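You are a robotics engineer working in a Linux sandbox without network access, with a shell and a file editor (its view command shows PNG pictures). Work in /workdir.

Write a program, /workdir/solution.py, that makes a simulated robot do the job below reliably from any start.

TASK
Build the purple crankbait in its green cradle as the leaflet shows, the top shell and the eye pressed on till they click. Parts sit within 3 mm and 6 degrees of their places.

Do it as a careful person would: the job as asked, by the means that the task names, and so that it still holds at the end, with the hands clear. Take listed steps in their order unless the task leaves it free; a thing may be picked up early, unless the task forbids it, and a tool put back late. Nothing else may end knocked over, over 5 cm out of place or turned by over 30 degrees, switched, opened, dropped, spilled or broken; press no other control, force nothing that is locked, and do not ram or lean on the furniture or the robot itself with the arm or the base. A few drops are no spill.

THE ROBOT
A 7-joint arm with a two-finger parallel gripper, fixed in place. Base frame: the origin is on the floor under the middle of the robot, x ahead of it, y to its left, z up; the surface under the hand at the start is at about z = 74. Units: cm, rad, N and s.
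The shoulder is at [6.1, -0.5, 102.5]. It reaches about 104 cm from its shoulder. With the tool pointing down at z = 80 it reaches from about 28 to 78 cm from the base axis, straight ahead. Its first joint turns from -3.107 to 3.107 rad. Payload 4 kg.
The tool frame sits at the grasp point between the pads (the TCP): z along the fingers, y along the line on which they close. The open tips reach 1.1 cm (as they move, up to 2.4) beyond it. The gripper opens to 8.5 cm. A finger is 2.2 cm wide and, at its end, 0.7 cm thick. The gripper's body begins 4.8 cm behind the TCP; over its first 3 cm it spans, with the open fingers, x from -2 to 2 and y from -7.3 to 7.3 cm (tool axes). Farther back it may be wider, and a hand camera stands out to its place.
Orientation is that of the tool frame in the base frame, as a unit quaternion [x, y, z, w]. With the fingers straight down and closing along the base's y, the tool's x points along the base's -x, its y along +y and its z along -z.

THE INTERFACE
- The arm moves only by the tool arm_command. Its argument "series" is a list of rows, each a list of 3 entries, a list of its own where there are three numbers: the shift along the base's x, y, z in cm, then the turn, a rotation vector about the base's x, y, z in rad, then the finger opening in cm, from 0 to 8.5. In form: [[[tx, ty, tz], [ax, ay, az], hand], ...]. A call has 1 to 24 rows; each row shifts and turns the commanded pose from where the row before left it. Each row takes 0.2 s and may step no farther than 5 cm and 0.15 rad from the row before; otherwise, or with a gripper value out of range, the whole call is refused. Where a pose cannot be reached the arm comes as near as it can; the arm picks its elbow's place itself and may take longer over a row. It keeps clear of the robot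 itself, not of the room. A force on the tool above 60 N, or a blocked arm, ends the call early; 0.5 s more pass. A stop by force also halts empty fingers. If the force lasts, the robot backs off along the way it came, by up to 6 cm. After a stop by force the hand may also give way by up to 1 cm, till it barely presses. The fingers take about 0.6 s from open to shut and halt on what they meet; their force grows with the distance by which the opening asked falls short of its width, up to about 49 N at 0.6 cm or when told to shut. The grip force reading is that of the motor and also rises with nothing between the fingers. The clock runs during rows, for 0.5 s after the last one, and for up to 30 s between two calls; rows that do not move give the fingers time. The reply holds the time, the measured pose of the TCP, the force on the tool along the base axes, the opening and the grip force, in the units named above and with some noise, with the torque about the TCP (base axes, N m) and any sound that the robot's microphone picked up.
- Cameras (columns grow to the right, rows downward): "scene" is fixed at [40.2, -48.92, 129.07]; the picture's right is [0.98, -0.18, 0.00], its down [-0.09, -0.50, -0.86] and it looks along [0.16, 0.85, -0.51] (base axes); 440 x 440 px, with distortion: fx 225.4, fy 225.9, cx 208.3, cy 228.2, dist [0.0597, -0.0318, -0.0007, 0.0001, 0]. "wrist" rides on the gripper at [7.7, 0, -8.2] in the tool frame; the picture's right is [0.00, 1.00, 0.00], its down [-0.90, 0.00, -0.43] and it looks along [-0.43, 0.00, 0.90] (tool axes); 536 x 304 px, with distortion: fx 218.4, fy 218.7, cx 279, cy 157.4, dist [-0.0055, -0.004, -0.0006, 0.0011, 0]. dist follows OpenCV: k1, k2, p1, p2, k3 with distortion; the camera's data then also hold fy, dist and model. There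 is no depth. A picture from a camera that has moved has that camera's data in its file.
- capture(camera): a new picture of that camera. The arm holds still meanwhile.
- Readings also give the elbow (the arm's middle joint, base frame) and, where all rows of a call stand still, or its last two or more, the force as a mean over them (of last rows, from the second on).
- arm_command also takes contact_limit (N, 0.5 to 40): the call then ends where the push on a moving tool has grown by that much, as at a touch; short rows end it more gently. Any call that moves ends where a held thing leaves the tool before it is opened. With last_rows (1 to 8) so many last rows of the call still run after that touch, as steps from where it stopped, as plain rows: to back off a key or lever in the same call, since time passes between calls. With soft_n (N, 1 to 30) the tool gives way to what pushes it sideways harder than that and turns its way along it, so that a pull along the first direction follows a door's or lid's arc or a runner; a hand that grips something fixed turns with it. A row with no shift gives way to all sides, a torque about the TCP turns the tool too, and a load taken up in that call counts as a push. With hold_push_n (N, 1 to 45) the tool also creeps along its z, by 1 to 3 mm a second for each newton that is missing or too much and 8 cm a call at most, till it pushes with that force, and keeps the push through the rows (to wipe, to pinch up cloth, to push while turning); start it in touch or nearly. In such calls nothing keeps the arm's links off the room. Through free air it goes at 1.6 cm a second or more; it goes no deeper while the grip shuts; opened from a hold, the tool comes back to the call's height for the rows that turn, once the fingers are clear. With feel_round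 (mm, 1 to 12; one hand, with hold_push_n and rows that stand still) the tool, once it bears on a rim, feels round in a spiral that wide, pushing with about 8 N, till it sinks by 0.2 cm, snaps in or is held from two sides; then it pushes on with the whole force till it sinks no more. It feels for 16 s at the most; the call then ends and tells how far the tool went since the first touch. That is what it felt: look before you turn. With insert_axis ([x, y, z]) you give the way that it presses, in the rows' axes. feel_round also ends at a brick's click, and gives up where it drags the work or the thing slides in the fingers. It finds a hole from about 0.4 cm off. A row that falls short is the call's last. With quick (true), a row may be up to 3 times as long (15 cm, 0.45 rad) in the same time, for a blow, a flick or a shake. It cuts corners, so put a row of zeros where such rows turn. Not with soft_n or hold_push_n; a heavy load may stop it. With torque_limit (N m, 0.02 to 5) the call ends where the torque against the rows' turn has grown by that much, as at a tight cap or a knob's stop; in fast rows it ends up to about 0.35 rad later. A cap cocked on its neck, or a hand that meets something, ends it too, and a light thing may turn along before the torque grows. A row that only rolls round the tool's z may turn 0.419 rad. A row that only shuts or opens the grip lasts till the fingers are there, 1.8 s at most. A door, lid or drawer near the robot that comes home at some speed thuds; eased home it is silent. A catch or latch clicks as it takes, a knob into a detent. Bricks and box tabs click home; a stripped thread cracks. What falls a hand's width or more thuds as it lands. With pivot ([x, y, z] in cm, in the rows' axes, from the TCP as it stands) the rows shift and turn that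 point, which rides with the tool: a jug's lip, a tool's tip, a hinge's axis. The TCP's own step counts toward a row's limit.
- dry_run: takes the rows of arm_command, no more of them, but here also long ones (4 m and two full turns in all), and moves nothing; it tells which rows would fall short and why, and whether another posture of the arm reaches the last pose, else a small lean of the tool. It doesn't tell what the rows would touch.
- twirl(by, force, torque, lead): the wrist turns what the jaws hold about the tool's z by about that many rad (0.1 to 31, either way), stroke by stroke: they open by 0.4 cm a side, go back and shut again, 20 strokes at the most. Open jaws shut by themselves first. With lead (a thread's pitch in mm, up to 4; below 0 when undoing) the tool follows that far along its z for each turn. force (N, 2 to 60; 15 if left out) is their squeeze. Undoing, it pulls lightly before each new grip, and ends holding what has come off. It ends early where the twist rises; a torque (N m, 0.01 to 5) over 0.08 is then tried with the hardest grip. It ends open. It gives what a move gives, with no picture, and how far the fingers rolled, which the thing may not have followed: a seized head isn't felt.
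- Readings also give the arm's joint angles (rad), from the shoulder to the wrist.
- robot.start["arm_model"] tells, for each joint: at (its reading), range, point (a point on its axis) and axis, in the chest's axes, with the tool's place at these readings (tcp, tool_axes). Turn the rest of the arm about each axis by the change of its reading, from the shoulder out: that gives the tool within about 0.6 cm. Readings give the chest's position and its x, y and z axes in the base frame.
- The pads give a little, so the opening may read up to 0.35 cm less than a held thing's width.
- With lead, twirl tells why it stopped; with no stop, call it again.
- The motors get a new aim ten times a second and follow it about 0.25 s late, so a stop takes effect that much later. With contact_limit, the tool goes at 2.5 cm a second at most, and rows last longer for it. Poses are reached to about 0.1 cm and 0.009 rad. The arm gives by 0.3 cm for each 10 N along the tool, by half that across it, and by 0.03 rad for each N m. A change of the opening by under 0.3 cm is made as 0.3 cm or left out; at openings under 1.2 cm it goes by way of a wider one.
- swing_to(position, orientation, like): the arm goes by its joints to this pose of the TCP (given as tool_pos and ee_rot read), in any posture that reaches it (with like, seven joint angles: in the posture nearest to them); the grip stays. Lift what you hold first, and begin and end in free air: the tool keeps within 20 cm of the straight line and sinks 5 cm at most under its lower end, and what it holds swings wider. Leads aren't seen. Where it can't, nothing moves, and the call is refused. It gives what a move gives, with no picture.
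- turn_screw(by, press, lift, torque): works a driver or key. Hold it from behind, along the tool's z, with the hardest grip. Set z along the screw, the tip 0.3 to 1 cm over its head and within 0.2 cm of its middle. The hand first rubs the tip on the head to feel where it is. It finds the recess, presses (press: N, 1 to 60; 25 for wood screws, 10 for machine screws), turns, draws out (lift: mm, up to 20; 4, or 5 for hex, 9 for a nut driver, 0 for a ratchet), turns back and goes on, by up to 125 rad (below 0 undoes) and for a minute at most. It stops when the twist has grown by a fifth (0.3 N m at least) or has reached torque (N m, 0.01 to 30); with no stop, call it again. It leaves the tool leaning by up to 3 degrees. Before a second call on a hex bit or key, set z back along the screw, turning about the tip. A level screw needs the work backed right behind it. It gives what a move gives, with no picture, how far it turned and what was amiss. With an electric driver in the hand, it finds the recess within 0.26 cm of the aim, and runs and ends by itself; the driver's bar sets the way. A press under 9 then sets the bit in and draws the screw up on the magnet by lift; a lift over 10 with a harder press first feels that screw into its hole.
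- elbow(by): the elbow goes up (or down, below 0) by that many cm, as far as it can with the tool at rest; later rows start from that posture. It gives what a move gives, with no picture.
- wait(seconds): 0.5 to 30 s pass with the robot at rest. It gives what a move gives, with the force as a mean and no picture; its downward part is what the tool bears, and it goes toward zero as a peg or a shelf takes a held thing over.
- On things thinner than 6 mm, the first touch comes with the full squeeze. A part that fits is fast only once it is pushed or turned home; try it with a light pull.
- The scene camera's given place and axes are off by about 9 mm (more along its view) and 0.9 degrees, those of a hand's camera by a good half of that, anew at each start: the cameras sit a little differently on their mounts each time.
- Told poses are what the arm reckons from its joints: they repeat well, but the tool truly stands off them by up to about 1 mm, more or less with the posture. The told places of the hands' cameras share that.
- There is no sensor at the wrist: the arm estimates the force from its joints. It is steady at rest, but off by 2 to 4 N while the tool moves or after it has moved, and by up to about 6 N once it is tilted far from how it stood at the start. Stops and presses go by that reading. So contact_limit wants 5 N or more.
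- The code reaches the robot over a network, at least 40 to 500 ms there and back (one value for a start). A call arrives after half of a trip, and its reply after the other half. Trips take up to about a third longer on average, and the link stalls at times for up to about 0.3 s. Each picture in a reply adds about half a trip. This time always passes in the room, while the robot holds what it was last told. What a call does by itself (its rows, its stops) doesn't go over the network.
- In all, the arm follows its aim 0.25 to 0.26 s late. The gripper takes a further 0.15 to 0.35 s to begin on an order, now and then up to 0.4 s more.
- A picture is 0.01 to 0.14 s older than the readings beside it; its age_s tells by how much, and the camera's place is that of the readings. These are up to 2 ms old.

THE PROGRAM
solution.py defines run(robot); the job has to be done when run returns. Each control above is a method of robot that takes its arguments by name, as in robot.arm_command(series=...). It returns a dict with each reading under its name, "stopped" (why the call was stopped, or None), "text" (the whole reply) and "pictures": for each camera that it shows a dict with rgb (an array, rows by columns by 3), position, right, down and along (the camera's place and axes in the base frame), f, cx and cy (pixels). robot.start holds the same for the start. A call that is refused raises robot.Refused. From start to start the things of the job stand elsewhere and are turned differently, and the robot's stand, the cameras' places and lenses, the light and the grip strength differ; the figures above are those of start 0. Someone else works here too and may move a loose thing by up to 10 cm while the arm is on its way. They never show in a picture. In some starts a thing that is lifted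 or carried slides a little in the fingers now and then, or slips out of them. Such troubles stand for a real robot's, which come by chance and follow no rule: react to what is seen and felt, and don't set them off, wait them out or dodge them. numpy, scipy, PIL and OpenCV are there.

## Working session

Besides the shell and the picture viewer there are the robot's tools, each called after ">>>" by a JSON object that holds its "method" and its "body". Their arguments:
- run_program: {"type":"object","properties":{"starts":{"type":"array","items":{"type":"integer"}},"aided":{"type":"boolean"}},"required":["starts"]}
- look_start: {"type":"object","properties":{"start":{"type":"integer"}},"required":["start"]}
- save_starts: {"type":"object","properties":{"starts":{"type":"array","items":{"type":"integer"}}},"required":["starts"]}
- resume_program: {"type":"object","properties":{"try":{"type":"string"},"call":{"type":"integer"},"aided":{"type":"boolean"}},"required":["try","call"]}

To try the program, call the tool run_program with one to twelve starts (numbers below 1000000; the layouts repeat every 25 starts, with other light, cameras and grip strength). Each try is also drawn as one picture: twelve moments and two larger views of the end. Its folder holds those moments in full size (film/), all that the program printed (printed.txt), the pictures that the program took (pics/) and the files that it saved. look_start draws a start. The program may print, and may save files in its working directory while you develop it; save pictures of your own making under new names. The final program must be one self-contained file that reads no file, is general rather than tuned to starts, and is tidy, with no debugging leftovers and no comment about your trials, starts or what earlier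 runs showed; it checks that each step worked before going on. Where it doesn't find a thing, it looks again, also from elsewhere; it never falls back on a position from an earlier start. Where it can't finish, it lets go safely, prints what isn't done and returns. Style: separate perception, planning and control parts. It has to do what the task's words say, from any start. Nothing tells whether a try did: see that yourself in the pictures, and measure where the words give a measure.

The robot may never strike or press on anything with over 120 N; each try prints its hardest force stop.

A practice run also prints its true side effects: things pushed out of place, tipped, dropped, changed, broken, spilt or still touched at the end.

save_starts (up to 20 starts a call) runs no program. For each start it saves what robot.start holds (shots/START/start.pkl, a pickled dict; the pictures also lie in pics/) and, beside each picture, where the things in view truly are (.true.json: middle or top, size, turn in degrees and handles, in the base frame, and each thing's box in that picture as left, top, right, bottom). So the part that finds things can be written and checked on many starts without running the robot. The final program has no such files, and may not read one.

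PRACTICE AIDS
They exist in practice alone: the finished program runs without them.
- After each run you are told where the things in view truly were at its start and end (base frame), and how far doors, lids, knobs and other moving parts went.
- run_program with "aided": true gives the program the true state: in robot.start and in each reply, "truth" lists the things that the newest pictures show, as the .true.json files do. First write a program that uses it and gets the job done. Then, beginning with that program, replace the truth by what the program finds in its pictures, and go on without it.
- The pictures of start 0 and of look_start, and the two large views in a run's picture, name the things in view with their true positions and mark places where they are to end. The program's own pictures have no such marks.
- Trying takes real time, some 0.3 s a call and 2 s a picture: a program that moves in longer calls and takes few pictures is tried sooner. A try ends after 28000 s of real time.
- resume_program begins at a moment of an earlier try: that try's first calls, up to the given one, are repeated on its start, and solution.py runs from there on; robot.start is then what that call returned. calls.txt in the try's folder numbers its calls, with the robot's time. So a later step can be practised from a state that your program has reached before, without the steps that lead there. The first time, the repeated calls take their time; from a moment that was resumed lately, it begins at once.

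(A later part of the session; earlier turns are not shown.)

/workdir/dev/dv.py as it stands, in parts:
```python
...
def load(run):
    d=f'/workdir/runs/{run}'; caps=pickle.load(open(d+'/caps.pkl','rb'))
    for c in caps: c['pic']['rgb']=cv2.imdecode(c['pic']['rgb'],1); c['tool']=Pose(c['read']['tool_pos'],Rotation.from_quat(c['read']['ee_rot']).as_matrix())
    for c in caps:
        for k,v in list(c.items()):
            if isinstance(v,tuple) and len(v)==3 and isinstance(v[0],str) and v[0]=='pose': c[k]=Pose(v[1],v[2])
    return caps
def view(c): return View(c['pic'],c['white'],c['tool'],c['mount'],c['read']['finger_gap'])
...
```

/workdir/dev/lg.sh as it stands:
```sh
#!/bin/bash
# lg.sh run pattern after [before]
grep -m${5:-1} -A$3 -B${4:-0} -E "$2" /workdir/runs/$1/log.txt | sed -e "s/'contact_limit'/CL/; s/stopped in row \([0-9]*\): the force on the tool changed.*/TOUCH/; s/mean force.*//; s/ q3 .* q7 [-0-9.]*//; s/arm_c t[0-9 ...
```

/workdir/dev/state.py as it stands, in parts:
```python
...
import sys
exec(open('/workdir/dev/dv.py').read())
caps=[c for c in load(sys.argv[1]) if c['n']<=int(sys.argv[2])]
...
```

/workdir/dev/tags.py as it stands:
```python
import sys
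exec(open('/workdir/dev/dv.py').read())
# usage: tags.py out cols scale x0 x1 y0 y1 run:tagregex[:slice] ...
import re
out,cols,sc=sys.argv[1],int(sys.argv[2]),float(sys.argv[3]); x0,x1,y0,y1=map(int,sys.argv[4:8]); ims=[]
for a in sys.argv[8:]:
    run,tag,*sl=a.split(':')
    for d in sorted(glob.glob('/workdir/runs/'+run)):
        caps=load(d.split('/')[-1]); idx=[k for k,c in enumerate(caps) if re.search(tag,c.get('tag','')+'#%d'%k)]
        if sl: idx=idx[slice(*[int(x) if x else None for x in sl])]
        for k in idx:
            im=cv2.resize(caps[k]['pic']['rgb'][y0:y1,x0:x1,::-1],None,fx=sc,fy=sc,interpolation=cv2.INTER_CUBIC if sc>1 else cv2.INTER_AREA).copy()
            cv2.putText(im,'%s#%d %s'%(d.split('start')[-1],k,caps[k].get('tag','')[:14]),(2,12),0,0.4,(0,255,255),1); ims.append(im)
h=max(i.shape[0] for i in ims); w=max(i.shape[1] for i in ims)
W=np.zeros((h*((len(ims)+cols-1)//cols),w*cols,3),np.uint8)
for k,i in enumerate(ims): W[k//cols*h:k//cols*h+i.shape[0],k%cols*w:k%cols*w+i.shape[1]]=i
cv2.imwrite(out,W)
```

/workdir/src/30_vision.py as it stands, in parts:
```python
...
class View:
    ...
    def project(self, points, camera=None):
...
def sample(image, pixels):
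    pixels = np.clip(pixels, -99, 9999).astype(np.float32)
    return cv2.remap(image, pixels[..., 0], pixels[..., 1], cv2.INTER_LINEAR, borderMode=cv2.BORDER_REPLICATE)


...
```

```bash
cd /workdir && for i in 0 5 6 7 9 12 13 17; do echo "== $i"; grep -E '^>> (TOSS|LIES|GONE|TROUBLE|DROPPED|CRASH)' runs/014_start$i/log.txt | sed -e 's/^>> //' | awk '/^TOSS/{gsub(/\[.*/,""); printf "%s ", substr($0,6); next} /^LIES/{n=split($0,a,/[][]/); split(a[2],b," "); printf "z%s%s; ", b[3], a[3]; next} {printf "%s; ", $1=="GONE"?"GONE":$0}' | sed 's/rattle //g; s/diving //g'; echo; done; for i in 0 5 6 7 9 12 13 17; do echo "== $i"; grep -E '^>> (grip|GRIP|   tips|   held|   stage|LOST|   spot)' runs/014_start$i/log.txt | cut -c4-90 | awk '/^grip/{printf "\n%s", $2" "$4" "$(NF-3)" "$(NF-2)" "$(NF-1); next} /tips/{printf " tips %s %s",$2,$NF; next} /held/{printf " held %s %s",$2,$NF; next} /spot/{printf " spot"; next} /stage/{printf " st %s",$NF; next} {printf " %s",$0}'; echo; done
```

```text
== 0
ballast 0.0 5.0  GONE; ballast 0.71 10.0  z75. run 2.2; ball 0.17 10.0  z74.6 run 7.6; ball 1.0 10.0  z74.6 run 21.8; ball 0.81 5.0  z74.6 run 2.0; swivel 0.11 10.0  z75.6 run 1.3; swivel 0.49 10.0  z74.4 run 4.3; swivel 0.91 5.0  z75.7 run 2.9; lip 0.3 10.0  z75.3 run 3.0; eye 0.47 10.0  z75.8 run 4.1; DROPPED top; 
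== 5
ballast 0.74 5.0  z74.6 run 6.0; ballast 0.11 10.0  z75.7 run 1.7; ball 0.33 5.0  z74.6 run 3.7; ball 1.0 5.0  GONE; ball 0.82 5.0  z75.8 run 1.5; swivel 0.35 10.0  z75.6 run 6.9; swivel 1.0 10.0  z77.6 run 1.9; swivel 0.88 5.0  z75.6 run 0.4; lip 0.94 10.0  z75.1 run 5.1; eye 0.49 5.0  z75.7 run 6.0; 
== 6
ballast 0.7 10.0  z74.6 run 3.4; ballast 0.76 5.0  z74.6 run 3.3; ball 0.22 5.0  z74.6 run 10.4; ball 0.47 5.0  z74.6 run 1.3; ball 0.03 5.0  z75.8 run 0.3; swivel 0.0 10.0  z75.6 run 3.5; swivel 0.46 5.0  z74.4 run 2.4; swivel 1.0 10.0  z74.4 run 8.8; lip 1.0 5.0  TROUBLE the arm fell short of a pose; TROUBLE the arm fell short of a pose; 
== 7
ballast 0.36 5.0  z74.6 run 1.5; ballast 1.0 10.0  z77.2 run 0.0; ball 0.0 10.0  GONE; ball 0.37 5.0  z75.8 run 1.5; ball 0.0 5.0  GONE; swivel 0.42 10.0  z74.4 run 0.4; swivel 0.48 5.0  z75.7 run 4.5; swivel 0.04 5.0  z75.6 run 1.9; lip 0.0 10.0  z77.2 run 0.1; eye 0.33 5.0  z75.7 run 2.6; 
== 9
ballast 0.77 5.0  z75.8 run 2.0; ballast 0.95 10.0  z76.2 run 4.9; ball 0.0 5.0  z75.8 run 7.5; ball 0.27 10.0  z75.8 run 6.9; ball 0.0 10.0  z74.6 run 30.2; TROUBLE the fingers shut to 0.54 cm on a part 0.90 cm wide; swivel 0.38 5.0  z75.6 run 5.7; swivel 0.8 10.0  z74.4 run 14.8; lip 1.0 10.0  z77.4 run 1.5; eye 1.0 5.0  z74.5 run 8.4; 
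== 12
DROPPED open; ballast 0.84 10.0  z74.6 run 3.7; ballast 0.17 5.0  z75.8 run 1.1; ball 0.0 10.0  z74.6 run 16.4; ball 0.21 5.0  z75.8 run 2.4; ball 1.0 10.0  z77.2 run 0.1; swivel 0.1 10.0  z75.6 run 1.1; swivel 0.85 5.0  z74.4 run 3.8; swivel 1.0 5.0  z77.2 run 1.0; lip 0.3 5.0  z75.9 run 5.9; eye 0.69 10.0  z74.4 run 2.6; DROPPED top; 
== 13
ballast 0.0 5.0  GONE; ballast 0.0 10.0  z75.7 run 5.3; ball 1.0 10.0  z77.2 run 0.1; ball 1.0 5.0  z77.2 run 0.1; ball 0.11 10.0  z75.8 run 0.5; swivel 0.57 10.0  z75.6 run 6.9; swivel 0.25 10.0  z75.6 run 4.2; swivel 0.68 10.0  z77.6 run 3.2; lip 1.0 5.0  z79.2 run 0.7; eye 0.01 5.0  z75.7 run 2.6; 
== 17
ballast 0.63 10.0  z74.6 run 2.5; ballast 0.0 10.0  z74.6 run 13.8; ball 1.0 10.0  z77.2 run 0.1; ball 0.11 10.0  z75.8 run 0.7; ball 0.94 10.0  z77.2 run 1.8; swivel 0.0 10.0  GONE; swivel 0.81 10.0  z74.5 run 3.1; swivel 0.24 5.0  z75.6 run 1.8; lip 0.66 5.0  z77.2 run 1.1; eye 1.0 10.0  z77.7 run 0.1; 
== 0

open False y-7.00 p20.00 r0.00 tips -0.81 False held 5.19 0.93 spot st 0.039]
open True y180.00 p0.00 r0.00 tips -0.4 False held 5.16 0.99
top False y-21.00 p45.00 r0.00 tips -0.04 False
top False y-4.49 p39.93 r3.00 tips -0.04 False held 4.87 0.94 spot st 0.202]
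top True y180.00 p0.00 r0.00 tips 0.17 False held 5.16 0.93
== 5

open False y173.00 p25.00 r0.00 tips -0.88 False held 5.25 0.99 spot st 0.048]
open True y0.00 p0.00 r0.00 tips -0.58 False held 5.15 0.99
top False y168.10 p34.95 r3.00 tips -0.03 False held 5.31 0.97 spot st 0.433]
top True y0.00 p0.00 r0.00 tips 0.15 False held 5.15 0.96
== 6

open False y180.00 p20.00 r0.00 tips -0.93 False held 5.21 0.99 spot st -0.008]
open True y180.00 p0.00 r0.00 tips -0.5 False held 5.17 0.99
top False y174.40 p24.96 r3.00 tips -0.06 False held 5.21 0.92 spot st 0.466]
top True y180.00 p0.00 r0.00 tips 0.2 False held 5.17 0.91
== 7

open True y180.00 p0.00 r0.00 tips -0.41 False held 5.15 0.99
top False y154.51 p39.93 r3.00 tips 0.19 False held 5.28 0.94 spot st 0.201]
top True y180.00 p0.00 r0.00 tips 0.09 False held 5.15 0.93
== 9

open True y180.00 p0.00 r0.00 tips -0.47 False held 5.17 0.99
top True y0.00 p0.00 r0.00 tips 0.73 True tips 0.31 True held 5.07 0.94
== 12

open False y0.00 p15.00 r0.00 tips -0.84 False held 5.17 0.98 spot
open True y0.00 p0.00 r0.00 tips -0.55 False held 5.17 0.99
top False y0.00 p35.00 r0.00 tips -0.28 False held 5.04 0.97 spot
top True y0.00 p0.00 r0.00 tips 0.09 False held 5.17 0.96
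== 13

open False y0.00 p15.00 r0.00 tips -0.89 False held 5.15 0.97 spot st 0.033]
open True y0.00 p0.00 r0.00 tips -0.43 False held 5.15 0.99
top False y173.00 p30.00 r0.00 tips -0.22 False held 5.04 0.97 spot st 0.378]
top True y180.00 p0.00 r0.00 tips 0.18 False held 5.15 0.94
== 17

open True y180.00 p0.00 r0.00 tips -0.48 False held 5.17 0.99
top False y168.10 p34.95 r3.00 tips 0.03 False held 5.28 0.94 spot st 0.018]
top True y0.00 p0.00 r0.00 tips 0.2 False held 5.12 0.96
```

```bash
cd /workdir && dev/lg.sh 014_start12 'DROPPED' 0 3 2; dev/lg.sh 014_start0 'DROPPED' 0 3 2; grep -B5 -m1 'TROUBLE' runs/014_start6/log.txt | cut -c1-330; dev/lg.sh 014_start9 'TROUBLE' 0 6 1; python dev/tags.py /tmp/v/a.png 8 1.25 200 360 70 230 '014_start*:near eye:0:1' '014_start*:near div:0:1' '014_start*:near ratt:0:6:2' '014_start*:near ballast:0:4:2'
```

```text
>>    spot [ 47.006 -35.136  74.   ] y-10.59 p0.00 r0.00 1.0 54.00000000000001
37 {d: [0.0, 0.0, 3.25], g: 4.12} p[65.73, -52.48, 83.04] F[-0.5, -1.0, -4.1] gap 5.17/42.0 
38 {d: [-21.93, 17.96, -0.01], g: 4.12} p[57.31, -45.72, 83.06] F[-0.8, -0.5, 0.7] gap 4.11/0.0 stopped in row 7: the held thing left the tool; the commanded pose is now the measured one
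>> DROPPED open
--
348 {d: [0.0, 0.0, 3.49], g: 4.12} p[62.78, -64.95, 82.98] F[-0.5, -0.7, -0.5] gap 5.04/36.8 
349 {d: [-16.65, 35.06, 0.0], g: 4.12} p[46.1, -29.86, 83.02] F[-0.4, 0.1, -1.4] gap 5.04/36.6 
350 {d: [0.02, -0.02, -3.1], g: 4.12} p[46.22, -29.95, 81.89] F[-1.9, -0.1, 1.3] gap 4.11/0.1 stopped in row 1: the held thing left the tool; the commanded pose is now the measured one
>> DROPPED top
>>    tips -0.04 [-0.053  0.04   0.03 ] False
323 {d: [0.0, 0.0, 0.0], g: 4.12} p[74.75, 52.94, 77.69] F[-2.1, -0.4, 3.1] gap 4.87/47.9 
324 {d: [0.0, 0.0, 1.5], g: 4.12} p[74.82, 53.0, 79.2] F[-1.8, 1.8, 0.4] gap 3.83/1.2 stopped in row 4: the held thing left the tool; the commanded pose is now the measured one
>> DROPPED top
280 arm_c t523.5 {'d': [-13.94, 13.58, 0.0], 'g': 0.0} p[52.62, 49.94, 82.99] F[0.1, -1.6, 2.1] gap 0.27/43.9 q3 0.817 q7 -3.046 
281 arm_c t526.8 {'d': [-14.32, 13.96, 0.0], 'g': 0.8} p[43.83, 58.26, 83.03] F[0.9, -0.1, 0.8] gap 0.27/43.6 q3 1.808 q7 -3.061 out of reach, approached as far as the arm can: row 13 (row 13: joint 7 at its end (1 is at the shoulder); short by 1.0 cm and 0.0
>> TOSS diving lip 1.0 5.0 [43.83 58.26 83.03]
282 arm_c t528.2 {'d': [0.0, 0.0, 3.97], 'g': 0.8} p[43.6, 58.41, 85.05] F[0.6, -0.2, 1.4] gap 0.8/0.0 q3 1.777 q7 -3.061 out of reach, approached as far as the arm can: row 2 (row 2: joint 7 at its end (1 is at the shoulder); short by 2.0 cm and 0.017
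283 arm_c t529.4 {'d': [0.0, 0.0, 0.0], 'g': 0.8} p[43.6, 58.42, 85.05] F[0.7, -0.2, 1.2] gap 0.8/0.1 q3 1.777 q7 -3.061 mean force: [0.62, -0.22, 1.3]
>> TROUBLE the arm fell short of a pose
>>    fit fittings board [ 0.037  0.036 -0.032 -0.001  0.001  0.003] 0.97 114
184 {d: [1.94, -0.58, -0.81], g: 2.2} p[56.69, -24.42, 81.83] F[-0.8, 2.8, -1.4] gap 2.18/0.0 
185 {d: [-0.0, -0.0, -3.19], g: 2.2} p[56.67, -24.39, 78.6] F[0.8, 1.4, -0.4] gap 2.18/0.1 
186 {d: [0.0, -0.01, 0.02], g: 2.2} p[56.67, -24.4, 78.68] F[0.3, 0.6, -0.6] gap 2.18/0.1 
187 {d: [0.0, -0.01, -0.0], g: 2.2} p[56.67, -24.42, 78.72] F[0.4, 1.8, 0.2] gap 2.18/0.1 
188 {d: [0.0, 0.0, 0.0], g: 0.52} p[56.65, -24.45, 78.65] F[-0.2, 0.8, -0.1] gap 0.54/0.0 
>> TROUBLE the fingers shut to 0.54 cm on a part 0.90 cm wide
```

View /tmp/v/a.png

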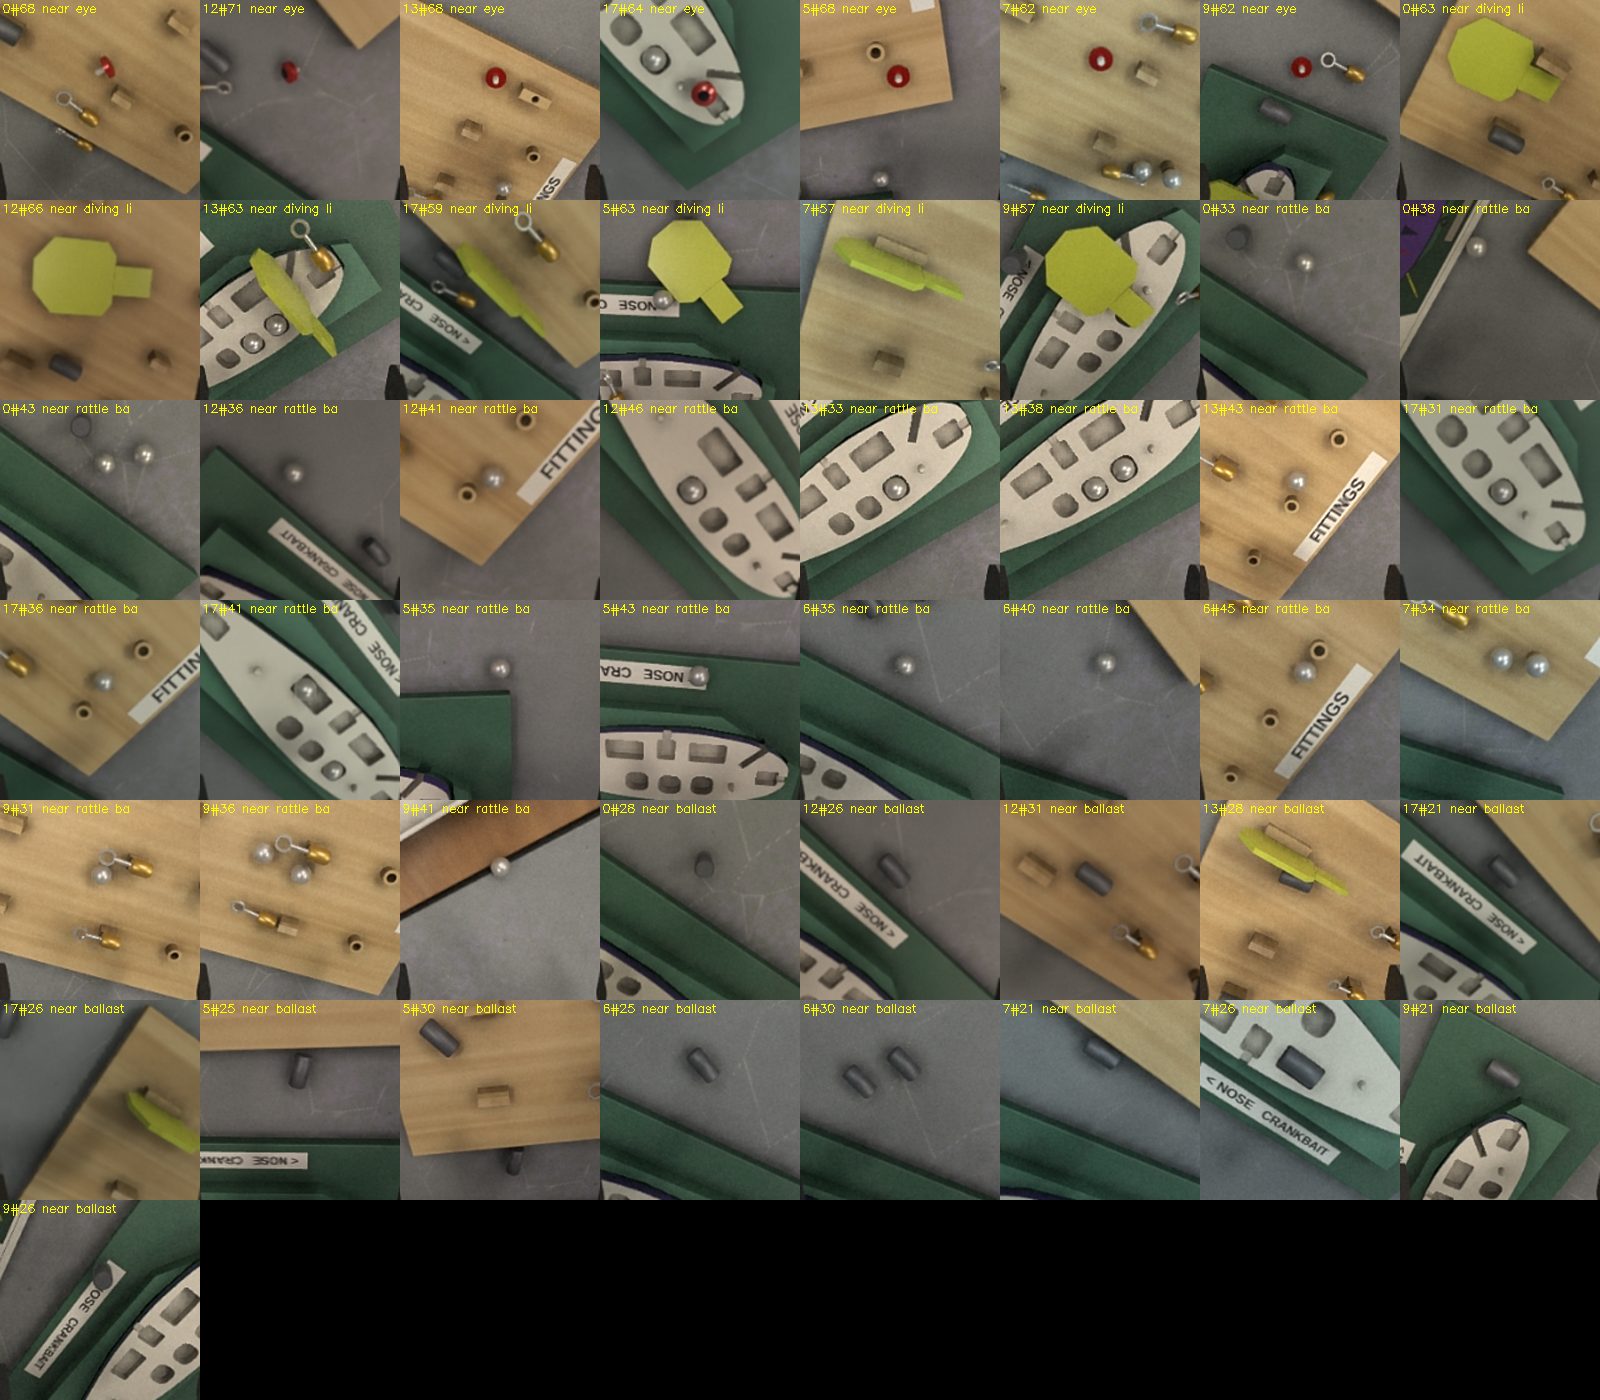

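```bash
cd /workdir && for i in 0 5 7 9 12 13 17; do grep -E 'T (crankbait eye)' runs/014_start$i/log.txt | tail -1;  grep -E 'T (diving)' runs/014_start$i/log.txt | tail -1; done; cat > dev/zoom.py <<'E'
exec(open('/workdir/dev/dv.py').read())
def zoom(v,p,half,size=200,pts=None,label=''):
    u=v.project(np.array(p)); h=half*v.focal[0]/np.linalg.norm(v.camera.p-p); s=size/2/h
    M=np.array([[s,0,size/2-s*u[0]],[0,s,size/2-s*u[1]]]); im=cv2.warpAffine(v.rgb.clip(0,255).astype(np.uint8)[...,::-1].copy(),M,(size,size),flags=cv2.INTER_CUBIC)
    for cloud in pts or []:
        q=v.project(cloud)@M[:,:2].T+M[:,2]; cv2.polylines(im,[cv2.convexHull(np.round(q*8).astype(np.int32))],True,(255,255,0),1,cv2.LINE_AA,3)
    cv2.putText(im,label,(2,11),0,0.38,(0,255,255),1); return im
def sheet(ims,cols,out='/tmp/v/a.png'):
    h,w=ims[0].shape[:2]; W=np.zeros((h*((len(ims)+cols-1)//cols),w*cols,3),np.uint8)
    for k,i in enumerate(ims): W[k//cols*h:k//cols*h+h,k%cols*w:k%cols*w+w]=i
    cv2.imwrite(out,W)
E
cat > /tmp/q.py <<'E'
exec(open('/workdir/dev/zoom.py').read())
ims=[]
for s in (0,12,13,17,7):
    for c in load(f'014_start{s}'):
        if c.get('tag')=='near eye' or (s in(0,13) and c.get('tag')in('pick eye',)):
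            t=[t for t in c['truth'] if 'eye' in t['name']][0]; ims.append(zoom(view(c),t['centre'],1.4,label=f"{s} {t['size']}"))
caps=load('011_start8')
B=[c['fit'] for c in caps if c.get('tag','').startswith('pick') and 'home' in c][-1]
for tag,k,p in (('gripped swivel',1,(8,-5,2.4)),('gripped swivel',2,(8,-5,2.4)),('gripped ratt',1,(8,-5,2.4)),('gripped ratt',2,(8,-5,2.4)),('gripped ballast',1,(5.5,6,3.2)),('gripped ballast',0,(5.5,6,3.2))):
    c=[c for c in caps if c.get('tag','').startswith(tag)][k]; ims.append(zoom(view(c),B(p),1.8 if p[0]==8 else 5))
sheet(ims,6)
caps=load('014_start5'); out=[]
for tag in ('pick eye','pick diving lip','near eye','over eye'):
    c=[c for c in caps if c.get('tag')==tag][0]; v=view(c); B=c['fittings board']
    xs,ys=np.meshgrid(np.arange(-10,10,.05),np.arange(11,-11,-.05)); im=sample(v.rgb,v.project(B(np.dstack([xs,ys,xs*0+2.1])))).clip(0,255).astype(np.uint8)[...,::-1].copy(); im[::40,::4]=255; im[::4,::40]=255; out.append(im)
sheet(out,4,'/tmp/v/b.png')
E
python /tmp/q.py
```

```text
>>    T crankbait eye [67.1, -3.7, 75.8] -32.0 90 [74.9, 76.7]
>>    T diving lip [74.6, -6.8, 75.3] 1.0 90 [75.2, 75.5]
>>    T crankbait eye [21.9, -54.9, 75.7] -171.0 180 [75.2, 76.3]
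>>    T diving lip [35.1, -53.3, 75.1] -78.0 78 [73.8, 76.4]
>>    T crankbait eye [69.4, -11.1, 75.7] 102.0 180 [75.2, 76.3]
>>    T diving lip [75.6, -18.6, 77.2] -5.0 0 [75.2, 79.2]
>>    T crankbait eye [63.9, -16.5, 74.5] 81.0 180 [74.0, 75.1]
>>    T diving lip [65.4, -6.3, 77.4] -15.0 90 [77.2, 77.5]
>>    T crankbait eye [21.4, -54.1, 74.4] -136.0 49 [73.5, 75.4]
>>    T diving lip [6.6, -67.8, 75.9] -63.0 104 [74.9, 76.9]
>>    T crankbait eye [60.3, 30.3, 75.7] -6.0 180 [75.2, 76.3]
>>    T diving lip [41.9, 52.7, 79.2] 36.0 0 [77.2, 81.2]
>>    T crankbait eye [27.7, -55.2, 77.7] 177.0 0 [77.2, 78.3]
>>    T diving lip [17.7, -60.8, 77.2] -93.0 0 [75.2, 79.2]
```

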